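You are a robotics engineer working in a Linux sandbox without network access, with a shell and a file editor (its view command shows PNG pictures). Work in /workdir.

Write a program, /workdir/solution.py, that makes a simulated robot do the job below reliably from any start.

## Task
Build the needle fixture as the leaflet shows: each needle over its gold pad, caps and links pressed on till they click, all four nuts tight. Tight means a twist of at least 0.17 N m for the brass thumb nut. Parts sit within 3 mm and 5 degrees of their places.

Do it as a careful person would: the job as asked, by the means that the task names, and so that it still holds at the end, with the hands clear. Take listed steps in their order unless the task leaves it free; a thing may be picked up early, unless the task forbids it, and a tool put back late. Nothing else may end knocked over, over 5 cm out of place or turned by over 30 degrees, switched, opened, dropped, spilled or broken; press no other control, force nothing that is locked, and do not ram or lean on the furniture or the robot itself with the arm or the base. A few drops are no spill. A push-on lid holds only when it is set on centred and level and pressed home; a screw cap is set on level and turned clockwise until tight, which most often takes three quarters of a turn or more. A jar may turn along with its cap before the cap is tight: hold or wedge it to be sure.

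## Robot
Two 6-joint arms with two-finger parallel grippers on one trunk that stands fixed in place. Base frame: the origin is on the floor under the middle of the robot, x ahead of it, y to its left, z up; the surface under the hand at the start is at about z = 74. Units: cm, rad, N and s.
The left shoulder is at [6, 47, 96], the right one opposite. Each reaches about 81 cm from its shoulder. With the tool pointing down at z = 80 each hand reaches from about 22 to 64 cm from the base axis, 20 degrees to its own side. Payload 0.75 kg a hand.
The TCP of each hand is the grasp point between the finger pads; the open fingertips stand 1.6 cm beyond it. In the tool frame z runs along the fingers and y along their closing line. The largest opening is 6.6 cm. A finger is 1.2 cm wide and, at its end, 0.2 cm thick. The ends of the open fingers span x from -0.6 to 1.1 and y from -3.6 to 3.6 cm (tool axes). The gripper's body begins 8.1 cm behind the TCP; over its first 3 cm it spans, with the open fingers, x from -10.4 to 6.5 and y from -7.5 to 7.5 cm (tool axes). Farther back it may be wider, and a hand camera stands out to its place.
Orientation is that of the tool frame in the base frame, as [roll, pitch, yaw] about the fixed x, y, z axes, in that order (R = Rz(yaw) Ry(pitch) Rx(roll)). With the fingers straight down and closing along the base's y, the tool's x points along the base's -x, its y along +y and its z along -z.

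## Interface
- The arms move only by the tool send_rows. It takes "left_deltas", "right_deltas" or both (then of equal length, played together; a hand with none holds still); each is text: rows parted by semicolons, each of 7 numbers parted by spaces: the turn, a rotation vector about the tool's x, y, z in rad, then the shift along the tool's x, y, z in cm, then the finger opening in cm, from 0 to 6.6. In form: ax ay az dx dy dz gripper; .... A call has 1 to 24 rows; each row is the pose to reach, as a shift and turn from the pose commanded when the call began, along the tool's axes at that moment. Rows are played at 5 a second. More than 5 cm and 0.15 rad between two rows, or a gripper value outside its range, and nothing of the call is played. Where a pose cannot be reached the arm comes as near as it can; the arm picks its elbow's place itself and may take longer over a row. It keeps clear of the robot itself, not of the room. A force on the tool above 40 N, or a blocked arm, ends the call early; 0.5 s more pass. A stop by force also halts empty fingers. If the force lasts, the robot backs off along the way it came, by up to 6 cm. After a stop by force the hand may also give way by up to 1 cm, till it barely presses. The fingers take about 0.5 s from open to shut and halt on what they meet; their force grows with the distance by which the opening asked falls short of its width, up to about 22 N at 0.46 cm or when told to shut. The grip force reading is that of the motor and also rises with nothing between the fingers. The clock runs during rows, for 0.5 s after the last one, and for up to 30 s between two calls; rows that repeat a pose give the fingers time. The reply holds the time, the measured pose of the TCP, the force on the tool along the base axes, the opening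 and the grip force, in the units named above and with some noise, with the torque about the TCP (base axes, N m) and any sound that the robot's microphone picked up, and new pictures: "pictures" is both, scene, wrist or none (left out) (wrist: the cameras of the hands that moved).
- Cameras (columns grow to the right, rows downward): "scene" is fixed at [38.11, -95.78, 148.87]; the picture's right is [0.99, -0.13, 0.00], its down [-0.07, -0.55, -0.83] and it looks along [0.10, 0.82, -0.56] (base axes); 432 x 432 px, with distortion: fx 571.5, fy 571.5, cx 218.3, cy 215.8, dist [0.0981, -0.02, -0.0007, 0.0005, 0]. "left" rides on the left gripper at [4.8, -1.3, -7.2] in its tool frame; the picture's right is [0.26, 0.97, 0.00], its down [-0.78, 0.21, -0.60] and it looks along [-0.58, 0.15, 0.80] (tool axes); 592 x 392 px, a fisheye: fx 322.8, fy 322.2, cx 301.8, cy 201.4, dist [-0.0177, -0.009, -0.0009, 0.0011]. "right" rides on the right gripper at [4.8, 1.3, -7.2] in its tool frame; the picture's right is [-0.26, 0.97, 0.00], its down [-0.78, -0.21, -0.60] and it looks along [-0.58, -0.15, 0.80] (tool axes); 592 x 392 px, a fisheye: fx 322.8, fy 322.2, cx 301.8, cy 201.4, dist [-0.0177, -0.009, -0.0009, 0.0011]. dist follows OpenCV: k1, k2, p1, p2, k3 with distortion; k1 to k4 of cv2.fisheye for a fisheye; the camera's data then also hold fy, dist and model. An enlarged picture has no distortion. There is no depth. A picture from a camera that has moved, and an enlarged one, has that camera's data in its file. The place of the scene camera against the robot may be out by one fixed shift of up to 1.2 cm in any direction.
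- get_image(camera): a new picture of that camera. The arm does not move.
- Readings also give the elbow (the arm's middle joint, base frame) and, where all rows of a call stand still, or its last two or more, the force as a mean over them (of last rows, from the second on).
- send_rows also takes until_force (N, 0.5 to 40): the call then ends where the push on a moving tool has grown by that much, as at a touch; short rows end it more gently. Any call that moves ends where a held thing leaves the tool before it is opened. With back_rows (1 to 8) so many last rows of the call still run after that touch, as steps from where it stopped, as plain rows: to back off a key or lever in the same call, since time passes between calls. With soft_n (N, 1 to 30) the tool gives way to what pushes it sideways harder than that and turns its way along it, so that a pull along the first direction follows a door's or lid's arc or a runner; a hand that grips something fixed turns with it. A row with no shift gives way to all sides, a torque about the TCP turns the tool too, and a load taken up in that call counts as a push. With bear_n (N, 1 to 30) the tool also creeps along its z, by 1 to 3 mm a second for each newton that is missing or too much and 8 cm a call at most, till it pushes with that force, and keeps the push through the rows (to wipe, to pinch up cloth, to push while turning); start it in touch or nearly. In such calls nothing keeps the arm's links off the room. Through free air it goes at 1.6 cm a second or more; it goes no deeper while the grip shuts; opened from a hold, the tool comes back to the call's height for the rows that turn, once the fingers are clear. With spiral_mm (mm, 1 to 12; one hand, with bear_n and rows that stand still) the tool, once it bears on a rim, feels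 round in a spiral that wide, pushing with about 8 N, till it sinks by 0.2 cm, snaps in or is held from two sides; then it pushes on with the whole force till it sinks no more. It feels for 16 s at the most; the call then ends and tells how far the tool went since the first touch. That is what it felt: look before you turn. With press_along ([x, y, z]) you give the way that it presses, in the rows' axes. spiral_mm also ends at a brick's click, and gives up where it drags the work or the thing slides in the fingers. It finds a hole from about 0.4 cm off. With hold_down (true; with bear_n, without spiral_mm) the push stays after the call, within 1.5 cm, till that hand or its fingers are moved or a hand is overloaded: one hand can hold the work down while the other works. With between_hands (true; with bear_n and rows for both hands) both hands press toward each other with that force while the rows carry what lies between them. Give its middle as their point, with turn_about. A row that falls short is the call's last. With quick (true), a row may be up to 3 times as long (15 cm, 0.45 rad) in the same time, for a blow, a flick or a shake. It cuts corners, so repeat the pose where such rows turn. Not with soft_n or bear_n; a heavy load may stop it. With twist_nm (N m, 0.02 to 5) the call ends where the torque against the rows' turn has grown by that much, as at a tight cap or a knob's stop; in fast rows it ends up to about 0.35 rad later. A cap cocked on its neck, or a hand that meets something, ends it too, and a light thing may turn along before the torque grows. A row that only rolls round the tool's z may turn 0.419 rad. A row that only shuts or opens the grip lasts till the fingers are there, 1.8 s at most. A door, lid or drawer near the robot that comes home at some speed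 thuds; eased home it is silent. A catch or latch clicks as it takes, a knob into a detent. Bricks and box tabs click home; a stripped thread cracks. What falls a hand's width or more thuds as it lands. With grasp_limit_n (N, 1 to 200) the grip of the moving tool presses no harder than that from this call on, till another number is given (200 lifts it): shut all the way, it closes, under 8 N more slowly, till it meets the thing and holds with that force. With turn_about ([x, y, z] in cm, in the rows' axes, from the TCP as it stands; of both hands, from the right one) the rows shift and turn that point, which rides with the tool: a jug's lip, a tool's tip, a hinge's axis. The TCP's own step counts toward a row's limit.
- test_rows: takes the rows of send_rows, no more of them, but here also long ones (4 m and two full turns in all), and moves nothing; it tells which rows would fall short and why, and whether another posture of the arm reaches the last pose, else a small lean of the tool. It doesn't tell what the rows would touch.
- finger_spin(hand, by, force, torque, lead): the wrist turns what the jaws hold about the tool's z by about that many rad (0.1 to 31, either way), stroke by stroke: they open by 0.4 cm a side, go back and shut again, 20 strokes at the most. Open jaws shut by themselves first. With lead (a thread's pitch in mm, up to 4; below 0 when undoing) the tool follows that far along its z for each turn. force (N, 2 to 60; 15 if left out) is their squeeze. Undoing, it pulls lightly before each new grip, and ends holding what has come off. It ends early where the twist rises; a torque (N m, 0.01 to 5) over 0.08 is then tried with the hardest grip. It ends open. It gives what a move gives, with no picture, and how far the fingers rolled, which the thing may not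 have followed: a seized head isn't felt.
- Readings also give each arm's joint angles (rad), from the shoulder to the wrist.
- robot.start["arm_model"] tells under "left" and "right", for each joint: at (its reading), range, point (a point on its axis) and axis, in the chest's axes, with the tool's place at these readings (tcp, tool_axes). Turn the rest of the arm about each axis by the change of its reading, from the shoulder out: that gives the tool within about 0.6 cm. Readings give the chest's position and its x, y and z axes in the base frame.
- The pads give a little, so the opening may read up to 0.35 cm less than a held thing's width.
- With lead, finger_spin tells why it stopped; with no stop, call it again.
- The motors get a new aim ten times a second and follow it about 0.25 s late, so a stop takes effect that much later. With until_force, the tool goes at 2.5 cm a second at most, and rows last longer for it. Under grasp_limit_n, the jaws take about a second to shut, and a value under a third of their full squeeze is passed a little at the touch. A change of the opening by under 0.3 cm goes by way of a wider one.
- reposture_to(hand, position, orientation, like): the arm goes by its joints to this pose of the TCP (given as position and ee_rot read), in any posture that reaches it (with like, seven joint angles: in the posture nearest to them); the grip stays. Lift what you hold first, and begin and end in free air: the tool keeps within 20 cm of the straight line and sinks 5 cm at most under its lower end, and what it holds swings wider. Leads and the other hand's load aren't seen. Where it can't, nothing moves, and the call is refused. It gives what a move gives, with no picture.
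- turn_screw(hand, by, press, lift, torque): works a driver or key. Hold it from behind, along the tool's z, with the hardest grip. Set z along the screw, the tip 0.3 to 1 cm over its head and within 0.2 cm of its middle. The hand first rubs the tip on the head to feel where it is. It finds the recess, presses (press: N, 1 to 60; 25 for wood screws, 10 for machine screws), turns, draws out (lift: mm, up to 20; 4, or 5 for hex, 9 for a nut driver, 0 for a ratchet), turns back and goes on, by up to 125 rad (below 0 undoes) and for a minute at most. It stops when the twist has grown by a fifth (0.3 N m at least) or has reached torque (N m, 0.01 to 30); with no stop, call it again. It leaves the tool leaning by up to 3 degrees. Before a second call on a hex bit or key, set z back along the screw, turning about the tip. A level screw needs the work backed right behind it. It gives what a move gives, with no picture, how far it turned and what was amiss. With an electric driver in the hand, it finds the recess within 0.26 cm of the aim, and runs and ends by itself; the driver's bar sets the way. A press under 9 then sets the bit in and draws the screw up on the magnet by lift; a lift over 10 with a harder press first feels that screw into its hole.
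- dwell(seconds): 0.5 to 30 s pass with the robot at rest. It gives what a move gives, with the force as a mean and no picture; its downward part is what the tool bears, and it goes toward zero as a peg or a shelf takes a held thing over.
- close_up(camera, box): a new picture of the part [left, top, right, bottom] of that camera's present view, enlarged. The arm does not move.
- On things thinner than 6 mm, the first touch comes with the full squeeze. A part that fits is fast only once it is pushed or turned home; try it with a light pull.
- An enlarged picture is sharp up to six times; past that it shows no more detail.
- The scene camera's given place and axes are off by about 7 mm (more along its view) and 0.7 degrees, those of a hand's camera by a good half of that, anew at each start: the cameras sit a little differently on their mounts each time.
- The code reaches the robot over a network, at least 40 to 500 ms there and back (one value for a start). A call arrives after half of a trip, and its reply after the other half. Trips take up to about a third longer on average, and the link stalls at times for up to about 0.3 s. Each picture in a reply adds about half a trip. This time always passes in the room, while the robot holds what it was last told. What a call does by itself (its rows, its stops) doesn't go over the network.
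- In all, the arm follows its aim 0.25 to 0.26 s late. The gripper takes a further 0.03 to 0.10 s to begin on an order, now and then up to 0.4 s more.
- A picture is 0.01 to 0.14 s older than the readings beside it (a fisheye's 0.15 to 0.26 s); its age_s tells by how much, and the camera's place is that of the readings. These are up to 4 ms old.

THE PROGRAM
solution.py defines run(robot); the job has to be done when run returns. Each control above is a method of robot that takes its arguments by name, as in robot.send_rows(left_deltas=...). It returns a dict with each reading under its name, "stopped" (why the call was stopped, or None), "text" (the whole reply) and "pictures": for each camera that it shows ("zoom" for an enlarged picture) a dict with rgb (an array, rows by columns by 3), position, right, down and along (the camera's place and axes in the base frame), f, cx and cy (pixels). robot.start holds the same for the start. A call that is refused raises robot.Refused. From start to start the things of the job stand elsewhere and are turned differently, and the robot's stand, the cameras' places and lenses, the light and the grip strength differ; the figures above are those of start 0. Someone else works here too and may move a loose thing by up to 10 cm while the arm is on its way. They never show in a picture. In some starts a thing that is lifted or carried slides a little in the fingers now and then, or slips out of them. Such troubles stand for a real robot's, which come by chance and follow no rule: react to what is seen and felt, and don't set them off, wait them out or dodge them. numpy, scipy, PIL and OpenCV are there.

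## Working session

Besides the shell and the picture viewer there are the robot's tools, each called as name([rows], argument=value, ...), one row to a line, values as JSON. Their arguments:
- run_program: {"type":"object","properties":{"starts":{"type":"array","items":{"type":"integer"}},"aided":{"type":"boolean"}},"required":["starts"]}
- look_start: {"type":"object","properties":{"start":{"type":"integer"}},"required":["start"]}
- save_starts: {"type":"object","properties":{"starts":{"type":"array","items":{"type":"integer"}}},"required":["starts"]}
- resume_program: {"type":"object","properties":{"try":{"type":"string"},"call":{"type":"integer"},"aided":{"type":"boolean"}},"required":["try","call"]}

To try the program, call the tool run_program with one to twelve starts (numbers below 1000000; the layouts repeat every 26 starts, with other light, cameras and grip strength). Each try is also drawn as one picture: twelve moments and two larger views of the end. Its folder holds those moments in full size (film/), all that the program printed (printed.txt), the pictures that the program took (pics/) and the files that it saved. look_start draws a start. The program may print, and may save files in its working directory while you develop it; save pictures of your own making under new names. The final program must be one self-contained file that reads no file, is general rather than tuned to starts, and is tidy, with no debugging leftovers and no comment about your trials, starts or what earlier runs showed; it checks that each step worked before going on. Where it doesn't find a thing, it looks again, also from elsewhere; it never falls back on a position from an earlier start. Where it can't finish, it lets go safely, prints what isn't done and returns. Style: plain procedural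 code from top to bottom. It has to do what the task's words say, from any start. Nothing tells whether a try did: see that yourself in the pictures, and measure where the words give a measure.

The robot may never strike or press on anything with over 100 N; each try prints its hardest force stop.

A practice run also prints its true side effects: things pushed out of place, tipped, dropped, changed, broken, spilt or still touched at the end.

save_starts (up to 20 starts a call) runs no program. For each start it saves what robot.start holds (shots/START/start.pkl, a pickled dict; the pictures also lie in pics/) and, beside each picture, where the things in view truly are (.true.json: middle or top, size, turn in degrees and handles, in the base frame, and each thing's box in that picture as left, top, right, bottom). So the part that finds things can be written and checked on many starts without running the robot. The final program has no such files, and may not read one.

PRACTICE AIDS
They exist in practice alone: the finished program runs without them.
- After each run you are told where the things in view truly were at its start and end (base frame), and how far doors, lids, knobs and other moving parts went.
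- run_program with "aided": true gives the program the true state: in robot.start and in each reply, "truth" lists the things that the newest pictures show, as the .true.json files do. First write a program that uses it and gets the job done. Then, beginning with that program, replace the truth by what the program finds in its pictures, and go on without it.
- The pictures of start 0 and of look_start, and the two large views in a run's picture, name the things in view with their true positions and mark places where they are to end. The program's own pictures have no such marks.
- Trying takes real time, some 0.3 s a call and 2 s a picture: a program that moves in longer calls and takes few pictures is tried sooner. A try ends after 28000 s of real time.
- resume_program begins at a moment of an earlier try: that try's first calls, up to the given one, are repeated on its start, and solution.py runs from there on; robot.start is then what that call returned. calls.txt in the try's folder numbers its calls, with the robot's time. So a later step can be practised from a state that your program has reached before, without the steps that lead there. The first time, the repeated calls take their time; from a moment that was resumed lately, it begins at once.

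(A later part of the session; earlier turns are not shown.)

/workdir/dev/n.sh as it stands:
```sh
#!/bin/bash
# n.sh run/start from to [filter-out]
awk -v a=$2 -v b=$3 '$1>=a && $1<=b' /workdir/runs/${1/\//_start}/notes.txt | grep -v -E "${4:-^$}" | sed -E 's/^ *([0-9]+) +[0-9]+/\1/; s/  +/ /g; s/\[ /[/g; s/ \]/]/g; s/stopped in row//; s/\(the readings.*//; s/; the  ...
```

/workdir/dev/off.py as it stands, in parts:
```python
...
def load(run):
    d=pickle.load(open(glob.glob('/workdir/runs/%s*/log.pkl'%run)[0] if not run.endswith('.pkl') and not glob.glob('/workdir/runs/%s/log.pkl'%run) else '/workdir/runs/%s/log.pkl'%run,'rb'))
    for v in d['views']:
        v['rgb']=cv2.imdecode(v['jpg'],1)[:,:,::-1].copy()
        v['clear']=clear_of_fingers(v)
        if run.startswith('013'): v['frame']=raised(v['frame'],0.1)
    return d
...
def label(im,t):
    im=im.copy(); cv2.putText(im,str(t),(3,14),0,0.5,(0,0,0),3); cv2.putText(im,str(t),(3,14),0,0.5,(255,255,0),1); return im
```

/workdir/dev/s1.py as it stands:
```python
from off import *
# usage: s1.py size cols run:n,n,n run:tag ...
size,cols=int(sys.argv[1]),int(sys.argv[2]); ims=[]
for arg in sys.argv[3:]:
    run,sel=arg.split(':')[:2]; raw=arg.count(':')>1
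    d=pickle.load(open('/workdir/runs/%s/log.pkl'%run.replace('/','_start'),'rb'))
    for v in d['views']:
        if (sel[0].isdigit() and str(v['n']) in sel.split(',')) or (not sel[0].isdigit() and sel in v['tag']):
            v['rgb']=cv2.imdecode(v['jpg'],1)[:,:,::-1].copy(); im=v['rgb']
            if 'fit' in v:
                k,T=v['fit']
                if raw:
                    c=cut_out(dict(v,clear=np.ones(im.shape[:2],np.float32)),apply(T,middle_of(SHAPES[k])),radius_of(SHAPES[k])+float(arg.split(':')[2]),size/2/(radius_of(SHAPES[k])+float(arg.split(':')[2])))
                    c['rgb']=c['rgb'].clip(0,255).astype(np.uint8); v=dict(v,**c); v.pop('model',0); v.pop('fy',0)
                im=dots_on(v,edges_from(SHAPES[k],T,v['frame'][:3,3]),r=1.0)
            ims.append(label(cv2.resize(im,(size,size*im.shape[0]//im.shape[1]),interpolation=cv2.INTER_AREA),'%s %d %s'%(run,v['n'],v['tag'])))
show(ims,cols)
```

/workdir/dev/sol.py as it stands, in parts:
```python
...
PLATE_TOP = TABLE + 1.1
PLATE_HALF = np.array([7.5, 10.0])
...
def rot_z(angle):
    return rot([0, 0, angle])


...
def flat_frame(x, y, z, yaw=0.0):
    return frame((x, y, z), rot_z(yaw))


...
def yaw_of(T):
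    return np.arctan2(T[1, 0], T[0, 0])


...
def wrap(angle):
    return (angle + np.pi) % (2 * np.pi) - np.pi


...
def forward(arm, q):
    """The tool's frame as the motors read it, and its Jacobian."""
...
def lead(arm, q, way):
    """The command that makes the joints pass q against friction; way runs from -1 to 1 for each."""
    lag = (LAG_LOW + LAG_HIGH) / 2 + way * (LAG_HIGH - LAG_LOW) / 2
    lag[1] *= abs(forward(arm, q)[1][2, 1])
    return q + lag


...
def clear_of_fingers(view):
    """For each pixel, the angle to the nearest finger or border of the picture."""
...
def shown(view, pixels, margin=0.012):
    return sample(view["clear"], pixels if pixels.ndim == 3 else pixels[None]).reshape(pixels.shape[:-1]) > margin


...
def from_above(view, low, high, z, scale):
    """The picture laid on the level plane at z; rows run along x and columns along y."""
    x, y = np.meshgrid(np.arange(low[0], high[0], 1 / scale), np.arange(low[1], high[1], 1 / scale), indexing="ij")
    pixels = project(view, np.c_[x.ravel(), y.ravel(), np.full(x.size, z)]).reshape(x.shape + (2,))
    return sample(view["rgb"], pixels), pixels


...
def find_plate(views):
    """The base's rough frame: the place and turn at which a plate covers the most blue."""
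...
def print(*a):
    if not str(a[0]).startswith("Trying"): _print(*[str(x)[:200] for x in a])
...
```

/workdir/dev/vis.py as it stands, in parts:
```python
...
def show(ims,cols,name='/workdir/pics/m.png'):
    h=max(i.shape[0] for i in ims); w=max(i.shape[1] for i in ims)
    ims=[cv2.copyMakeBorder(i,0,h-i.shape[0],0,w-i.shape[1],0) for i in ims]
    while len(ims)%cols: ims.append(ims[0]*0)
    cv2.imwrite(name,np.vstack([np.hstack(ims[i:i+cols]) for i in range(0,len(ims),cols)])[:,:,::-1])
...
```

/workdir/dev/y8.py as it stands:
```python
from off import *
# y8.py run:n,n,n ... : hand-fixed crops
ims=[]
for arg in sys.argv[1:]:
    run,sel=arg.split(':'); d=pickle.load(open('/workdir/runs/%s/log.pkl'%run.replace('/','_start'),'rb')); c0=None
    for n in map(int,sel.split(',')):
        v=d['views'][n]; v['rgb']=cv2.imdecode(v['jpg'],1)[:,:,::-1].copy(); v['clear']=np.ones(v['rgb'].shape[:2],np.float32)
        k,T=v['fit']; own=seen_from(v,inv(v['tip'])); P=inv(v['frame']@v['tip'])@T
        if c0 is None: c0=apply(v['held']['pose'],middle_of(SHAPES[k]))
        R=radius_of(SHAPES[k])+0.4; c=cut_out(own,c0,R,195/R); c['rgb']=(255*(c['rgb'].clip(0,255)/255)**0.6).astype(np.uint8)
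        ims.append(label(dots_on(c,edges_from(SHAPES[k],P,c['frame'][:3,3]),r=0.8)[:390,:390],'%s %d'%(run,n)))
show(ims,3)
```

View /workdir/pics/m.png

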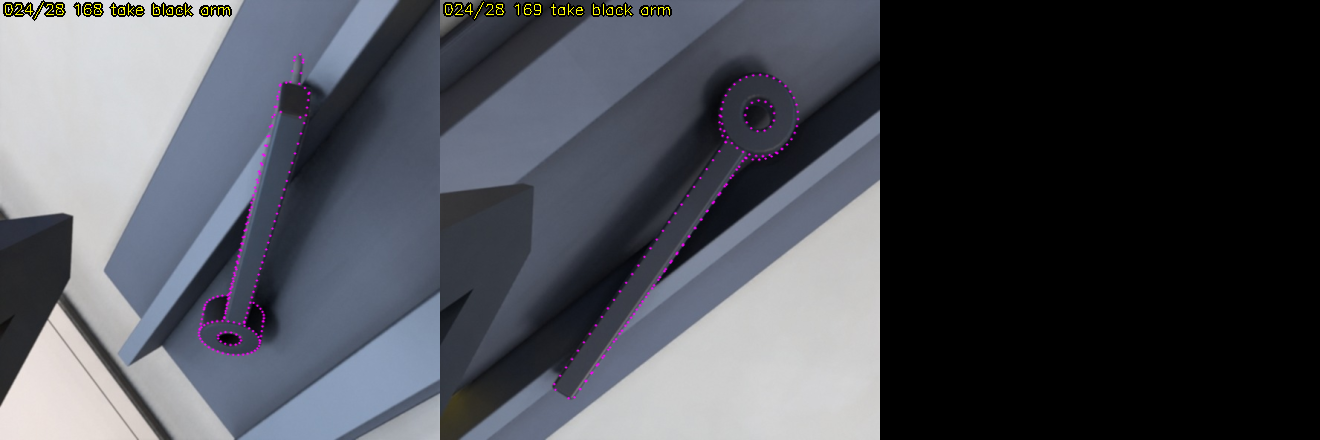

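```bash
cd /workdir/dev && cat > y12.py <<'EOF'
from off import *
import glob,re
for run in sys.argv[1:]:
    d=pickle.load(open('/workdir/runs/%s/log.pkl'%run.replace('/','_start'),'rb'))
    arms={a['side']:a for a in d['bench']['arms']}
    S=[s for s in d['sent'] if s['tag']=='fit nut']
    print(run)
    n=0
    for s in S:
        if s['tip'][2,3]-PLATE_TOP<4.6:
            a=arms[s['side']]
            neutral=lead(a,s['q'],0)
            cz=(forward(a,s['cmd'])[0]-forward(a,neutral)[0])[:3,3]
            print(s['call'],(s['tip'][:3,3]-[0,0,PLATE_TOP]).round(2),'w %.2f'%s['w'],'q5 %5.2f'%s['q'][5],'cmd-neutral',cz.round(2),((s['cmd']-neutral)*1000).round(0)[:5],s['F'][[2,5]].round(2),(s['stopped'] or '')[-25:])
            n+=1
            if n>36: break
EOF
python3 y12.py 024/32 024/16
```

```text
024/32
824 [45.24 -5.43  4.55] w 2.24 q5 -0.55 cmd-neutral [-0.01 -0.01 -0.43] [-1. 10. -5.  2.  1.] [-0.5   0.03] 
826 [45.26 -5.42  4.11] w 2.24 q5 -0.56 cmd-neutral [ 0.12  0.09 -0.57] [ -1.  11.  -1.   2. -13.] [ 2.9  -0.02] 
827 [45.33 -4.66  4.05] w 2.25 q5  2.75 cmd-neutral [ 0.06 -0.1  -0.54] [-1.  9.  0. -2. -5.] [6.7  0.04] 
828 [45.61 -4.8   3.76] w 3.35 q5 -2.74 cmd-neutral [-0.03 -0.07 -0.24] [-1.  7. -6.  0.  6.] [0.2 0. ] 
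829 [45.62 -4.79  3.75] w 2.25 q5 -2.74 cmd-neutral [0.   0.01 0.01] [ -1. -11.  22.   3. -22.] [ 1.4  -0.04] 
830 [45.32 -4.59  3.67] w 2.24 q5  2.75 cmd-neutral [ 0.11 -0.06  0.09] [-3. -2.  0.  1. -1.] [0.5  0.02] 
831 [45.55 -4.69  3.71] w 3.33 q5 -2.74 cmd-neutral [ 0.08 -0.07  0.05] [-2. -1.  1.  2.  0.] [-1.5  -0.02] 
832 [45.59 -4.74  3.71] w 2.28 q5 -2.74 cmd-neutral [ 0.04 -0.01  0.05] [-1. -0. -1.  2.  1.] [0.3  0.03] 
833 [45.36 -4.62  3.63] w 2.25 q5  2.74 cmd-neutral [ 0.07 -0.03  0.13] [-1. -0. -4.  0.  5.] [0.3  0.06] 
834 [45.7  -4.63  3.94] w 3.28 q5 -2.74 cmd-neutral [-0.07 -0.12 -0.19] [-0. -0.  6. -0. -2.] [ 0.9  -0.02] 
835 [45.8  -4.74  3.94] w 2.23 q5 -2.74 cmd-neutral [-0.16 -0.01 -0.18] [ 1.  1.  5.  4. -1.] [-0.4   0.01] 
836 [45.4  -4.48  3.84] w 2.23 q5  2.74 cmd-neutral [ 0.04 -0.16 -0.08] [-2. -1.  5. -1. -1.] [-0.3   0.09] 
837 [45.47 -4.77  3.44] w 3.32 q5 -2.74 cmd-neutral [0.15 0.01 0.33] [ -2.  -0. -11.   1.   9.] [-1.7  -0.02] 
838 [45.44 -4.82  3.49] w 3.32 q5 -2.74 cmd-neutral [0.22 0.01 0.22] [ -3.   3. -14.   0.   8.] [-1.3  -0.01] 
839 [45.44 -4.86  3.5 ] w 2.29 q5 -2.74 cmd-neutral [0.17 0.09 0.27] [ -1.   0. -10.   1.   4.] [ 0.5  -0.04] 
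840 [45.29 -4.77  3.41] w 2.29 q5  2.75 cmd-neutral [0.13 0.09 0.36] [-1. -5. -3.  2. -0.] [-0.1   0.06] 
841 [45.55 -4.76  3.65] w 3.26 q5 -2.74 cmd-neutral [ 0.07 -0.01  0.11] [-1. -3.  3. -0. -4.] [-1.    0.01] 
842 [45.58 -4.78  3.66] w 2.19 q5 -2.74 cmd-neutral [0.04 0.02 0.1 ] [-0. -3.  2. -0. -3.] [ 0.2  -0.04] 
843 [45.32 -4.63  3.56] w 2.19 q5  2.75 cmd-neutral [ 0.1  -0.03  0.2 ] [-2. -3. -1. -0.  1.] [0.   0.06] 
844 [45.54 -4.72  3.5 ] w 3.34 q5 -2.74 cmd-neutral [ 0.08 -0.04  0.26] [-1. -2. -4. -0.  6.] [-0.7  -0.01] 
845 [45.52 -4.82  3.6 ] w 3.34 q5 -2.74 cmd-neutral [0.22 0.11 0.61] [-2. -7. -6.  1.  2.] [-2.9   0.01] 
846 [45.53 -4.81  3.61] w 2.28 q5 -2.74 cmd-neutral [0.09 0.05 0.15] [-1. -1. -4.  1.  0.] [ 0.5  -0.01] 
847 [45.31 -4.71  3.51] w 2.28 q5  2.74 cmd-neutral [0.12 0.04 0.25] [-1. -3. -3.  0.  0.] [0.3 0. ] 
848 [45.66 -4.67  3.82] w 3.25 q5 -2.74 cmd-neutral [-0.03 -0.08 -0.06] [-1. -2.  6.  2. -2.] [-0.8  -0.02] 
849 [45.71 -4.71  3.82] w 2.22 q5 -2.74 cmd-neutral [-0.08 -0.04 -0.06] [-0. -1.  4.  3. -1.] [ 3.1  -0.02] 
850 [45.44 -5.42  3.77] w 2.22 q5 -0.95 cmd-neutral [0.09 0.21 0.  ] [  0.   0.   0.   5. -11.] [ 0.   -0.24] e is now the measured one
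851 [45.11 -5.05  3.87] w 3.30 q5  1.37 cmd-neutral [-0.06 -0.03 -0.1 ] [-0. -1.  5.  2. -3.] [0.9  0.05] 
852 [45.12 -5.03  3.87] w 2.30 q5  1.37 cmd-neutral [-0.07 -0.05 -0.1 ] [-0. -1.  6.  1. -3.] [1.   0.31] 
853 [45.27 -4.85  3.81] w 2.24 q5  2.77 cmd-neutral [ 0.08 -0.03 -0.04] [-2.  1. -1.  2. -1.] [0.1  0.17] 
854 [45.55 -5.03  3.85] w 3.26 q5 -2.73 cmd-neutral [-0.01  0.04 -0.08] [ 1.  1. -0. -1. -2.] [0.   0.01] 
855 [45.68 -4.75  3.55] w 3.26 q5 -2.75 cmd-neutral [-0.13  0.04 -0.18] [ 2. -0.  6.  0. -5.] [1.4  0.01] 
856 [45.68 -4.73  3.48] w 2.20 q5 -2.75 cmd-neutral [-0.07 -0.03  0.27] [ 1. -8.  6. -2.  1.] [-0.1  0. ] 
857 [45.92 -4.77  3.5 ] w 2.20 q5 -2.72 cmd-neutral [-0.3   0.    0.25] [ 4. -8.  6. -1.  7.] [ 0.4  -0.18] e is now the measured one
858 [45.16 -4.95  3.38] w 3.27 q5  1.37 cmd-neutral [0.26 0.08 0.13] [-3. -1. -3.  2. -7.] [-0.1   0.04] 
859 [45.14 -5.05  3.34] w 2.26 q5  1.37 cmd-neutral [0.27 0.18 0.18] [-2. -0. -6.  3. -8.] [3.   0.26] 
860 [45.42 -4.41  3.37] w 2.21 q5  2.75 cmd-neutral [ 0.3  -0.24  0.13] [-6. -2. -1. -1.  1.] [0.2  0.28] 
861 [45.68 -4.75  3.48] w 3.31 q5 -2.71 cmd-neutral [ 0.25 -0.02  0.03] [-4. -1.  1.  2. -8.] [-0.2  -0.05] 
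024/16
697 [ 49.96 -10.17   4.56] w 2.25 q5 -0.55 cmd-neutral [-0.14  0.08 -0.24] [ 2.  3.  3.  1. -2.] [1.   0.05] 
699 [ 49.97 -10.15   4.16] w 2.25 q5 -0.55 cmd-neutral [-0.17 -0.03 -0.65] [ 2.  8.  6. -1. -6.] [ 1.8  -0.02] 
700 [50.28 -9.49  4.08] w 2.25 q5  2.75 cmd-neutral [-0.17  0.01 -0.58] [ 2.  8.  4. -0. -5.] [6.4  0.03] 
701 [50.41 -9.7   3.96] w 3.35 q5 -2.74 cmd-neutral [-0.11 -0.01 -0.46] [ 1.  9. -2.  1.  1.] [ 0.6  -0.02] 
702 [50.43 -9.71  3.87] w 2.28 q5 -2.75 cmd-neutral [ 0.03 -0.   -0.06] [-2.  2. -2.  5.  1.] [3.3  0.04] 
703 [50.23 -9.48  3.8 ] w 2.28 q5  2.74 cmd-neutral [0.03 0.01 0.01] [-1.  1. -1.  2. -0.] [0.3  0.09] 
704 [50.55 -9.6   4.  ] w 3.26 q5 -2.74 cmd-neutral [-0.08 -0.1  -0.19] [-1.  1.  4.  1. -0.] [-0.2   0.01] 
705 [50.57 -9.62  4.  ] w 2.24 q5 -2.74 cmd-neutral [-0.11 -0.07 -0.2 ] [ 1.  1.  4. -1.  1.] [0.2  0.01] 
706 [50.31 -9.36  3.88] w 2.24 q5  2.75 cmd-neutral [-0.03 -0.1  -0.08] [-1.  1. -0.  0.  4.] [ 1.9  -0.02] 
707 [50.47 -9.67  4.02] w 3.37 q5 -2.74 cmd-neutral [-0.01 -0.03 -0.21] [ 0.  2.  2. -1. -4.] [ 0.1  -0.03] 
708 [50.49 -9.7   4.02] w 2.28 q5 -2.74 cmd-neutral [-0.03 -0.   -0.21] [ 1.  3.  2. -1. -3.] [1.1  0.02] 
709 [50.31 -9.45  3.96] w 2.28 q5  2.74 cmd-neutral [-0.04 -0.02 -0.15] [ 0.  2.  1.  0. -1.] [0.1  0.03] 
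710 [50.65 -9.58  4.08] w 3.27 q5 -2.74 cmd-neutral [-0.17 -0.11 -0.28] [-0.  2.  6.  1.  1.] [0.5  0.03] 
711 [50.44 -9.67  3.8 ] w 3.27 q5 -2.74 cmd-neutral [-0.15 -0.15 -0.48] [ 0.  6.  4. -1.  1.] [1.   0.01] 
712 [50.45 -9.7   3.78] w 2.28 q5 -2.74 cmd-neutral [ 0.01 -0.01  0.03] [-0. -1.  0. -0.  0.] [4.8 0. ] 
713 [50.25 -9.46  3.73] w 2.25 q5  2.75 cmd-neutral [ 0.01 -0.01  0.08] [-0.  2. -6.  0.  6.] [ 0.9  -0.01] 
714 [50.55 -9.65  4.  ] w 3.26 q5 -2.74 cmd-neutral [-0.08 -0.06 -0.2 ] [-0.  2.  3.  1. -0.] [-0.7  -0.04] 
715 [50.55 -9.65  4.  ] w 2.31 q5 -2.74 cmd-neutral [-0.08 -0.05 -0.2 ] [-0.  3.  2.  1.  1.] [0.1  0.03] 
716 [50.31 -9.38  3.92] w 2.28 q5  2.74 cmd-neutral [-0.04 -0.09 -0.12] [-1.  2.  1. -1.  2.] [0.3  0.02] 
717 [50.52 -9.64  3.88] w 3.29 q5 -2.74 cmd-neutral [-0.06 -0.06 -0.08] [-0.  2. -2. -1.  5.] [-0.4  -0.02] 
718 [50.51 -9.66  3.9 ] w 2.27 q5 -2.74 cmd-neutral [-0.05 -0.04 -0.1 ] [-0.  3. -3.  1.  5.] [0.   0.01] 
719 [50.32 -9.4   3.83] w 2.27 q5  2.75 cmd-neutral [-0.05 -0.07 -0.03] [-1. -0.  1.  0.  3.] [-0.2   0.04] 
720 [50.41 -9.77  3.77] w 3.27 q5 -2.74 cmd-neutral [0.04 0.06 0.04] [-0.  0. -2.  2. -1.] [-1.1  0. ] 
721 [50.43 -9.71  3.76] w 2.27 q5 -2.75 cmd-neutral [0.02 0.   0.05] [-0.  1. -4.  1.  3.] [-0.3  -0.03] 
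722 [ 50.14 -10.18   3.75] w 2.25 q5 -0.99 cmd-neutral [-0.02 -0.02  0.06] [-0.  1. -3.  3.  4.] [ 0.3  -0.15] e is now the measured one
723 [49.81 -9.52  3.86] w 3.33 q5  1.38 cmd-neutral [-0.01 -0.03 -0.11] [-0. -1.  6. -1. -6.] [0.5  0.04] 
724 [49.81 -9.53  3.85] w 2.28 q5  1.38 cmd-neutral [-0.01 -0.02 -0.1 ] [ 0. -1.  6. -1. -6.] [2.3 0.2] 
725 [50.35 -8.92  3.85] w 2.15 q5  2.52 cmd-neutral [-0.12 -0.48 -0.12] [-5.  2. -1. -0. 19.] [ 0.3  -0.34] e is now the measured one
726 [50.31 -8.97  3.69] w 3.53 q5  2.48 cmd-neutral [0.03 0.05 0.16] [-0. -1. -4.  1.  3.] [-0.7   0.06] 
756 [ 48.59 -14.87   4.57] w 2.25 q5 -0.59 cmd-neutral [-0.04  0.01 -0.29] [-0.  5.  1.  2. -3.] [0.2  0.01] 
761 [ 48.77 -14.77   4.19] w 2.25 q5 -0.60 cmd-neutral [-0.17  0.   -0.6 ] [ 4.  9.  3. -5. -5.] [ 4.8  -0.02] 
762 [ 48.96 -14.43   4.12] w 2.25 q5  2.74 cmd-neutral [-0.04  0.33 -0.52] [  5.  11.  -3.   2. -12.] [7.7  0.09] 
763 [ 49.25 -14.29   4.14] w 3.35 q5 -2.74 cmd-neutral [-0.14 -0.04 -0.55] [ 1. 10. -0. -0. -0.] [1.7  0.03] 
764 [ 49.21 -14.37   3.94] w 3.35 q5 -2.74 cmd-neutral [-0.03 -0.16 -0.07] [-5. -3.  8.  8. -4.] [0.1 0. ] 
765 [ 49.25 -14.46   3.95] w 2.26 q5 -2.74 cmd-neutral [-0.09 -0.02 -0.12] [-1.  0.  4.  5. -2.] [0.3  0.03] 
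766 [ 49.04 -14.22   3.86] w 2.26 q5  2.74 cmd-neutral [-0.06 -0.02 -0.03] [ 0. -0.  1.  0.  1.] [-0.1   0.03] 
767 [ 49.23 -14.47   3.89] w 3.25 q5 -2.74 cmd-neutral [-0.06 -0.02 -0.06] [ 0. -0.  3.  1. -1.] [-0.6  0. ] 
```

```bash
cd /workdir/dev && W=170 ./n.sh 024/19 685 760 "settle|blotch" | head -30; python3 - <<'EOF'
from off import *
d=pickle.load(open('/workdir/runs/024_start19/log.pkl','rb'))
print([(v['n'],v['call'],v['tag']) for v in d['views'] if v['call']>690])
EOF
cat off.py | head -60
```

```text
687 stroke 0.10 q5 2.75 z 3.33 w 0.02 F [5. 5. 1.] Mz 0.03 
688 regrip [2.78 -3.66 -0.23]
689 -> [2.63 -3.51 -0.29]
698 TROUBLE the base isn't where it was 
716 STOPPED Traceback (most recent call last):
[(157, 697, 'check nut'), (158, 698, 'check nut'), (159, 700, 'base'), (160, 702, 'base'), (161, 704, 'base'), (162, 706, 'base'), (163, 708, 'base'), (164, 710, 'base'), (165, 712, 'base'), (166, 714, 'base'), (167, 716, 'base')]
import sys, pickle, time, glob, json
sys.path.insert(0,'/workdir/dev')
import os
os.environ["OPENBLAS_NUM_THREADS"]="1"
from sol import *
from builtins import print
cv2.setNumThreads(1)
from vis import show, plot, scatter
np.set_printoptions(precision=3, suppress=True, linewidth=170)
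def load(run):
    d=pickle.load(open(glob.glob('/workdir/runs/%s*/log.pkl'%run)[0] if not run.endswith('.pkl') and not glob.glob('/workdir/runs/%s/log.pkl'%run) else '/workdir/runs/%s/log.pkl'%run,'rb'))
    for v in d['views']:
        v['rgb']=cv2.imdecode(v['jpg'],1)[:,:,::-1].copy()
        v['clear']=clear_of_fingers(v)
        if run.startswith('013'): v['frame']=raised(v['frame'],0.1)
    return d
def sm(v):
    if 'smooth' not in v: v['smooth']=cv2.GaussianBlur(v['rgb'].astype(np.float32),(0,0),0.8)
    return v
def dots_on(v,P,col=(255,0,255),im=None,r=1):
    im=v['rgb'].copy() if im is None else im
    for u in project(v,np.asarray(P)[:,:3]):
        if abs(u).max()<5000: cv2.circle(im,(int(u[0]*16),int(u[1]*16)),int(r*16),col,-1,cv2.LINE_AA,4)
    return im
def label(im,t):
    im=im.copy(); cv2.putText(im,str(t),(3,14),0,0.5,(0,0,0),3); cv2.putText(im,str(t),(3,14),0,0.5,(255,255,0),1); return im
```

```bash
cd /workdir/dev && python3 - <<'EOF'
from off import *
d=load('024_start19')
ims=[]
for v in d['views'][157:168]:
    p=find_plate([v]) if v['n']>158 else None
    print(v['n'], None if p is None else (p[:2,3],np.degrees(yaw_of(p))))
    ims.append(label(cv2.resize(v['rgb'],(440,440*v['rgb'].shape[0]//v['rgb'].shape[1])),v['n']))
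show(ims[1:10],3)
EOF
```

```text
157 None
158 None
159 None
160 None
161 None
162 None
163 None
164 None
165 None
166 None
167 None
```

View /workdir/pics/m.png

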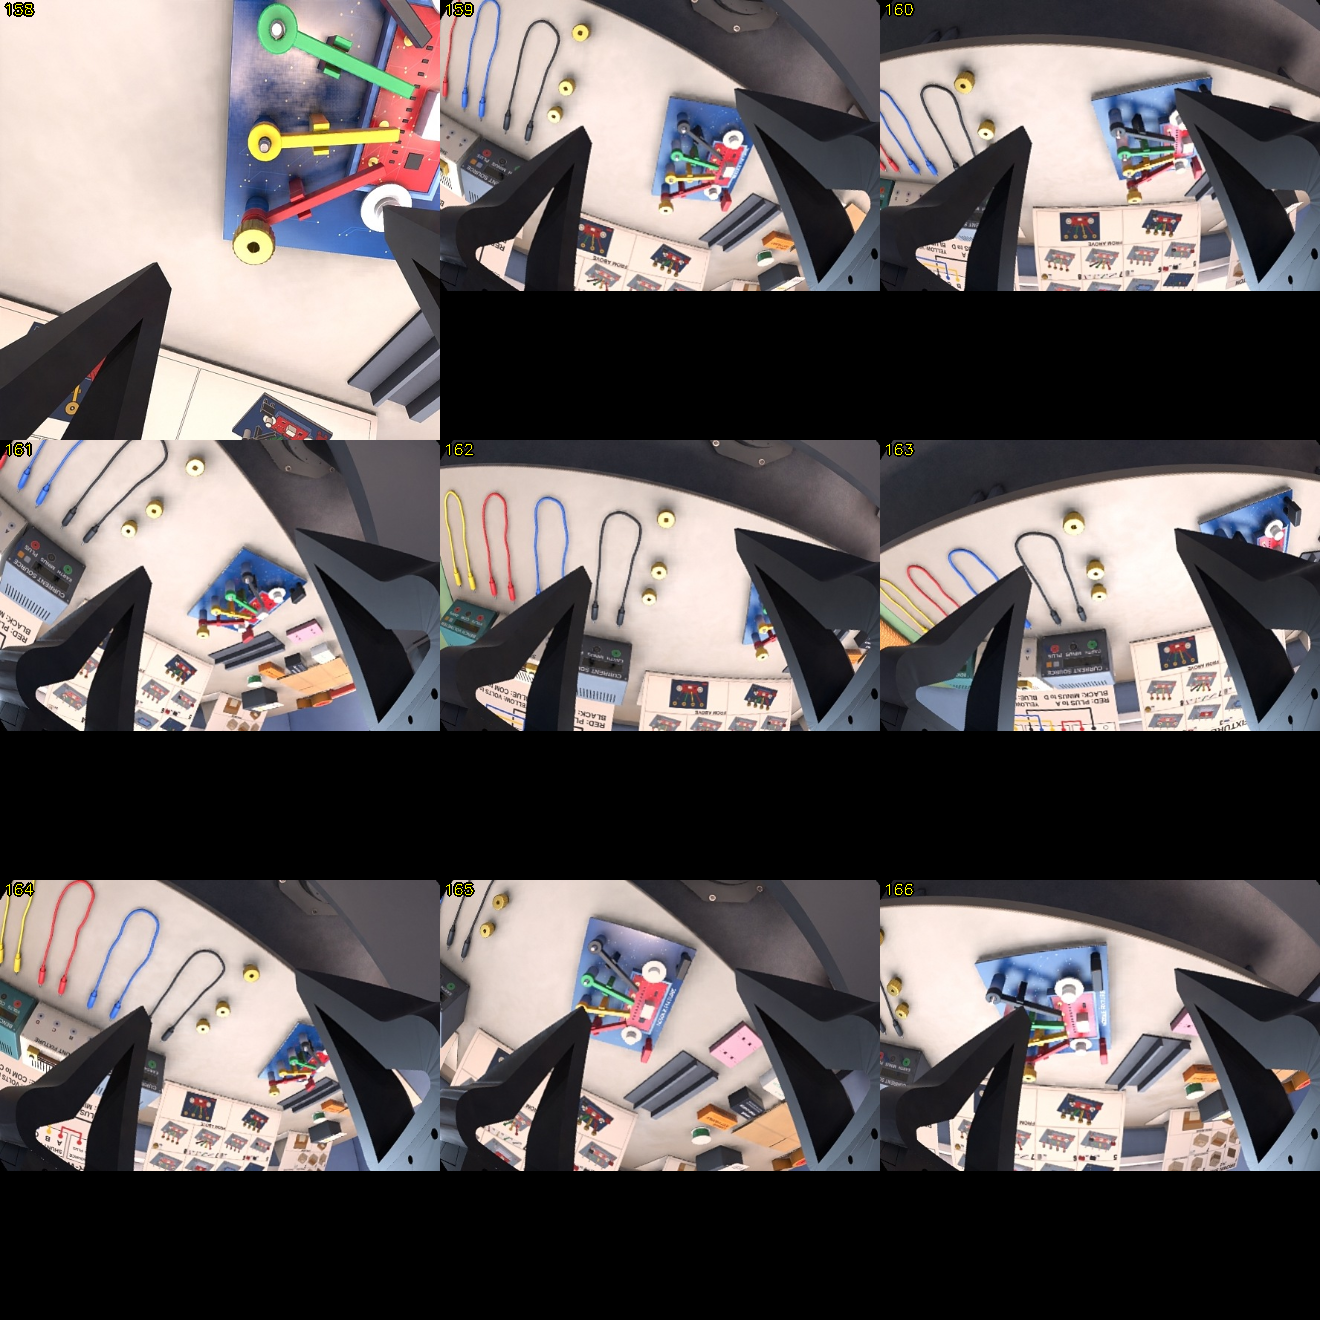

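```bash
cd /workdir/dev && cat > y13.py <<'EOF'
from off import *
def find_plate2(views, other=0.3, rb=1.35):
    low, high, scale = np.array([20, -50]), np.array([85, 50]), 2
    blue = 0
    for view in views:
        image, pixels = from_above(view, low, high, PLATE_TOP, scale)
        r, g, b = image.astype(int).transpose(2, 0, 1)
        pale = image.min(axis=2) > 0.75 * image.max(axis=2)
        blue = blue + shown(view, pixels) * np.select([(b > rb * r + 10) & (b > 1.12 * g), pale], [1.0, -0.4], other)
    blue = np.clip(blue, -0.4, 1).astype(np.float32)
    best = (0.0, None)
    for yaw in np.radians(np.arange(-88, 90, 4)):
        x, y = np.mgrid[-30:31, -30:31] / scale
        local = np.abs(np.stack([x, y], axis=2) @ rot_z(yaw)[:2, :2])
        within = (local < PLATE_HALF).all(axis=2)
        rim = (local < PLATE_HALF + 1.5).all(axis=2) & ~within
        score = cv2.filter2D(blue, -1, ((within * 1.0 - rim) / within.sum()).astype(np.float32))
        if score.max() > best[0]:
            i, j = np.unravel_index(score.argmax(), score.shape)
            best = (score.max(), flat_frame(low[0] + i / scale, low[1] + j / scale, PLATE_TOP, yaw))
    return best
for run in sorted(glob.glob('/workdir/runs/024_start*')):
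    d=pickle.load(open(run+'/log.pkl','rb'))
    for v in d['views']:
        if v['tag'] in('base','') and v.get('model')=='fisheye':
            v['rgb']=cv2.imdecode(v['jpg'],1)[:,:,::-1].copy(); v['clear']=clear_of_fingers(v)
            b=[t for t in v['truth'] or [] if t['name']=='fixture base']
            if not b: continue
            T=flat_frame(b[0]['centre'][0],b[0]['centre'][1],75.1,np.radians(b[0]['yaw']+90))
            out=[]
            p=find_plate([v]); 
            f=lambda p: 'None' if p is None else '%4.1f %4.0f'%(np.linalg.norm((p-T)[:2,3]),np.degrees(wrap(2*(yaw_of(p)-yaw_of(T))))/2)
            out.append(f(p))
            for o,rb in ((0.3,1.35),(0.0,1.35),(0.3,1.6)):
                s,p=find_plate2([v],o,rb); out.append('%.2f '%s+f(p))
            print(run[-7:],v['n'],v['call'],' | '.join(out))
EOF
python3 y13.py
```

```text
start12 0 4  1.1    0 | 1.04  1.1    0 | 1.03  1.1    0 | 1.03  1.1    0
start12 69 215  0.3    2 | 0.85  0.3    2 | 0.80  0.3    2 | 0.81  0.3    2
start12 173 870  0.2    0 | 0.69  0.2    0 | 0.62  0.2    0 | 0.64  0.2    0
start13 0 4  2.5   -4 | 0.89  3.5   -4 | 0.87  3.5   -4 | 0.88  3.5   -4
start13 172 479  0.9   -2 | 0.79  0.9   -2 | 0.74  0.9   -2 | 0.73  0.9   -2
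start15 0 4  1.0    4 | 0.97  1.5    4 | 0.95  1.5    4 | 0.96  1.0    4
start15 163 432  0.9    1 | 0.83  1.2    1 | 0.76  0.9    1 | 0.75  0.9    1
start16 0 4  0.7   -4 | 1.02  0.7   -4 | 1.00  0.7   -4 | 0.98  0.7   -4
start16 81 282  0.7    2 | 0.78  0.7   -2 | 0.73  0.7   -2 | 0.64  0.7   -2
start18 0 4  0.7    4 | 1.02  0.7    4 | 1.00  0.7    4 | 1.00  0.7    4
start18 81 265  0.6   -1 | 0.87  0.3    3 | 0.81  0.3    3 | 0.81  0.6   -1
start19 0 4  3.0    0 | 0.92  3.0   -4 | 0.89  3.0   -4 | 0.74  3.0   -4
start19 85 284 None | 0.73  0.8   -1 | 0.66  0.8   -1 | 0.54  0.8   -1
start19 86 286 None | 0.52  0.8   -1 | 0.44  1.5   -1 | 0.31  0.8   -1
start19 87 288  1.1   -1 | 0.81  1.3   -1 | 0.74  1.3   -1 | 0.70  1.3   -1
start19 159 700 None | 0.50  1.2    1 | 0.41  1.2    1 | 0.42  1.2    1
start19 160 702 None | 0.35  1.2   -3 | 0.27  1.2   -3 | 0.25  1.2   -3
start19 161 704 None | 0.58  1.6   -3 | 0.50  1.6   -3 | 0.54  1.6   -3
start19 162 706 None | 0.15  1.3    1 | 0.13  1.3    1 | 0.13  1.3    1
start19 163 708 None | 0.30  4.1   89 | 0.29  4.1   89 | 0.28  4.1   89
start19 164 710 None | 0.36  1.6    1 | 0.28  2.1   -7 | 0.32  1.6    1
start19 165 712 None | 0.39  1.1    1 | 0.29  1.1   -3 | 0.32 53.9   69
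start19 166 714 None | 0.39  1.2    1 | 0.32  1.2    1 | 0.25  1.2    1
start19 167 716 None | 0.61  1.1   -3 | 0.53  1.1   -3 | 0.53  1.1    1
start28 0 4  0.7    0 | 0.96  0.7    0 | 0.94  0.7    0 | 0.94  0.7    0
start28 78 240  0.4    2 | 0.82  0.4    2 | 0.76  0.4    2 | 0.77  0.4    2
start28 195 986 None | 0.57  0.4    0 | 0.49  0.4    0 | 0.50  0.4    0
start28 196 988 None | 0.52  0.8    0 | 0.45  0.8    0 | 0.46  0.8    0
start28 197 990 None | 0.57  0.4    0 | 0.48  0.4    0 | 0.53  0.4    0
_start3 0 4  3.5   -4 | 0.96  3.5   -4 | 0.95  3.5   -4 | 0.94  3.5   -4
_start3 75 243  1.3   -3 | 0.83  1.3   -3 | 0.77  1.3   -3 | 0.76  1.3   -3
start32 0 4  2.7   -8 | 0.99  2.2   -8 | 0.97  2.2   -8 | 0.97  2.2   -8
start32 93 356  1.8   -1 | 0.84  1.8   -1 | 0.79  1.8   -1 | 0.79  1.8   -1
start32 178 877  1.9   -2 | 0.66  1.9   -2 | 0.58  1.9   -2 | 0.58  1.9   -2
start32 181 891 None | 0.57  1.9    1 | 0.49  2.3    1 | 0.53  2.3    1
start33 0 4  2.1    0 | 0.97  2.5   -4 | 0.96  2.1    0 | 0.95  2.5    0
start33 79 242  1.3    1 | 0.85  1.3    1 | 0.78  1.3    1 | 0.79  1.3    1
start34 0 4  2.0    0 | 1.01  2.0    0 | 0.99  2.0    0 | 0.98  2.0    0
start34 80 262  0.7   -2 | 0.73  0.7   -2 | 0.66  0.7   -2 | 0.67  0.7   -2
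start43 0 4  0.7    0 | 1.01  0.7   -4 | 0.99  0.7   -4 | 0.98  0.7    0
start43 136 342  0.7    1 | 0.86  0.7    1 | 0.80  0.7    1 | 0.79  0.7    1
```

```bash
cd /workdir/dev && grep -n "black link" ../runs/024_start33/notes.txt | head; W=170 ./n.sh 024/33 300 400 "settle|dots" | head -60; python3 y8.py 024/33:95,96,97,98,99,100,101,102 2>&1 | tail -3; cat k1.py | head -40
```

```text
3:  92  386 inspect black link 0.64 -> 0.70 [40.4  8.7 75.5] lean 0
217: 324 1428 direct black link 2.4
218: 324 1428 take black link right [40.4  8.7 75.5] lean 17 x 0.0 w 1.08 span 1.08 cost 0.0
273: 387 1613 TROUBLE the black link isn't in place 
274: 387 1613 search black link 2
275: 397 1647 inspect black link 0.58 -> 0.31 [ 33.7 -19.   76.7] lean 3
276: 397 1649 search black link 4
277: 413 1707 inspect black link 0.60 -> 0.31 [ 33.6 -19.   76.7] lean 1
278: 417 1726 inspect black link 0.49 -> 0.29 [ 33.6 -19.   76.7] lean 1
279: 417 1726 search black link 14
302 in hand #91 [0.43 0.45 0.41 0.41] w 0.99 [0.05 0.02 0.42 0. 0.2 0.]
309 in hand #92 [0.4 0.34 0.15 0.45] w 0.99 [0.04 0.04 0.44 0. -2.6 0.]
309 off [0. 0.03 1.56]
310 sink to 0.55 [-0.02 -0.02 0.99] w 0.99 F [-9. 10. -0.] Mz 0.07 
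312 in hand #93 [0.69 0.55 0.38 0.37] w 0.99 [0.05 0.04 0.44 0. -2.6 0.]
316 in hand #94 [0.69 0.64 0.64 0.63] w 0.99 [0.06 0.05 0.44 0. -2.6 0.]
316 off [-0.05 0.07 1.39]
317 sink to 0.55 [-0. -0.01 0.91] w 0.99 F [-9. 11. 5.] Mz 0.07 
318 wiggled [-0.01 -0.01 0.64] w 0.99 F [-9. 9. 2.] Mz 0.08 
319 press 8 [0.01 0.01 0.5] w 0.99 F [2. -2. 11.] Mz -0.07 
320 heard: snap
320 press 14 [0.02 0.06 0.02] w 0.99 F [4. -5. 15.] Mz -0.12 
324 FITTED red link True
324 direct black link 2.4
324 take black link right [40.4 8.7 75.5] lean 17 x 0.0 w 1.08 span 1.08 cost 0.0
328 seen #95 0.90 [0.02 0.06 0.] [0. 0. -0.6]
331 at grip [-0.09 -0.14 0.2]
332 shut 0.99 of 1.08
336 in hand #96 [0.43 0.27 0.46 0.74] w 0.99 [-0.01 -0. 0.09 0. -4.2 0.]
343 in hand #97 [0.67 0.64 0.59 0.7] w 0.99 [-0.09 -0.04 0.08 -0. -15.5 0.]
343 off [0.11 0.15 1.41]
350 in hand #98 [0.67 0.64 0.39 0.37] w 0.99 [-0.1 -0.07 0.08 -0. -15.5 0.]
350 off [-0. 0.09 1.43]
351 sink to 0.55 [0.18 0.2 1.24] w 0.99 F [1. 2. 15.] Mz -0.04 
353 in hand #99 [0.66 0.64 0.64 0.26] w 0.99 [-0.09 -0.07 0.08 -0. -15.5 0.]
357 in hand #100 [0.69 0.66 0.66 0.28] w 0.99 [-0.09 -0.07 0.08 -0. -15.5 0.]
357 off [-0.02 0.09 1.57]
358 sink to 0.55 [0.05 -0.26 0.63] w 0.99 F [-2. -4. 4.] Mz -0.04 
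359 press 8 [0.01 -0.21 0.38] w 0.99 F [-6. -8. 8.] Mz 0.05 
360 press 14 [0.02 -0.21 0.35] w 0.99 F [-2. -4. 16.] Mz -0.01 
361 press 19 [0.04 -0.22 0.33] w 0.99 F [-4. -7. 23.] Mz 0.04 
362 press 23 [0.05 -0.22 0.34] w 0.99 F [2. 2. 26.] Mz -0.02 
363 press 27 [0.05 -0.25 0.31] w 0.99 F [-2. -3. 27.] Mz 0.01 
364 press 31 [-0.06 -0.48 -0.04] w 1.03 F [-3. -4. 27.] Mz 0.05 
367 in hand #101 [0.49 0.48 0.48 0.47] w 0.97 [0.22 0.02 0.1 0. 0.1 0.]
371 in hand #102 [0.48 0.3 0.31 0.38] w 0.97 [0.21 0.02 0.1 0. 0.1 0.]
371 off [-0.03 0.11 1.56]
372 sink to 0.55 [0.02 0.08 0.57] w 0.97 F [1. 1. 1.] Mz -0.06 
373 press 8 [-0.08 0.12 0.32] w 0.97 F [1. 2. 6.] Mz 0.01 
374 press 14 [-0.08 0.12 0.24] w 0.97 F [0. 1. 16.] Mz 0.08 
375 press 19 [-0.07 0.13 0.22] w 0.97 F [0. 1. 21.] Mz 0.02 
376 press 23 [-0.07 0.12 0.21] w 0.97 F [0. 0. 23.] Mz 0.11 
377 press 27 [-0.05 0.13 0.18] w 0.97 F [3. 4. 27.] Mz 0.09 
378 press 31 [-0.05 0.19 0.07] w 0.98 F [4. 5. 28.] Mz 0.11 
383 check #103 0.35 [-0.19 0.35 0.] [0. -0. -11.3] truth 
385 check #104 0.51 [0.83 0.09 0.] [0. -0. 2.3] truth 
387 check #105 0.19 [0.22 0.21 -0.] [-0. 0. 4.2] truth 
387 TROUBLE the black link isn't in place 
387 search black link 2
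397 inspect black link 0.58 -> 0.31 [33.7 -19. 76.7] lean 3
397 search black link 4
    if c0 is None: c0=apply(v['held']['pose'],middle_of(SHAPES[k]))
                            ~~~~~~~~~^^^^^^^^
TypeError: 'NoneType' object is not subscriptable
import re,glob,sys
# all in-hand measurements by kind
import numpy as np
rows={}
for f in sorted(glob.glob('/workdir/runs/02[02]_start*/notes.txt')):
    kind=None
    for l in open(f):
        m=re.search(r' take (.*?) (left|right) ',l)
        if m: kind=m.group(1); first=True
        m=re.search(r'in hand #(\d+) \[(.*?)\] w ([\d.]+) \[(.*?)\]',l)
        if m:
            rows.setdefault(kind,[]).append((f.split('/')[-2],int(m.group(1)),first,np.array(m.group(2).split(),float),np.array(m.group(4).split(),float))); first=False
np.set_printoptions(precision=2,suppress=True,linewidth=200)
for k in sys.argv[1:]:
    print(k)
    for r in rows[k]: print(' ',r[0][2:],r[1],'*' if r[2] else ' ',r[3],r[4])
```

```bash
cd /workdir/dev && python3 s1.py 330 4 024/33:90,91,92,93,95,96,97,98,99,100,101,102,103,104,105:1.5
```

```text
(no output)
```

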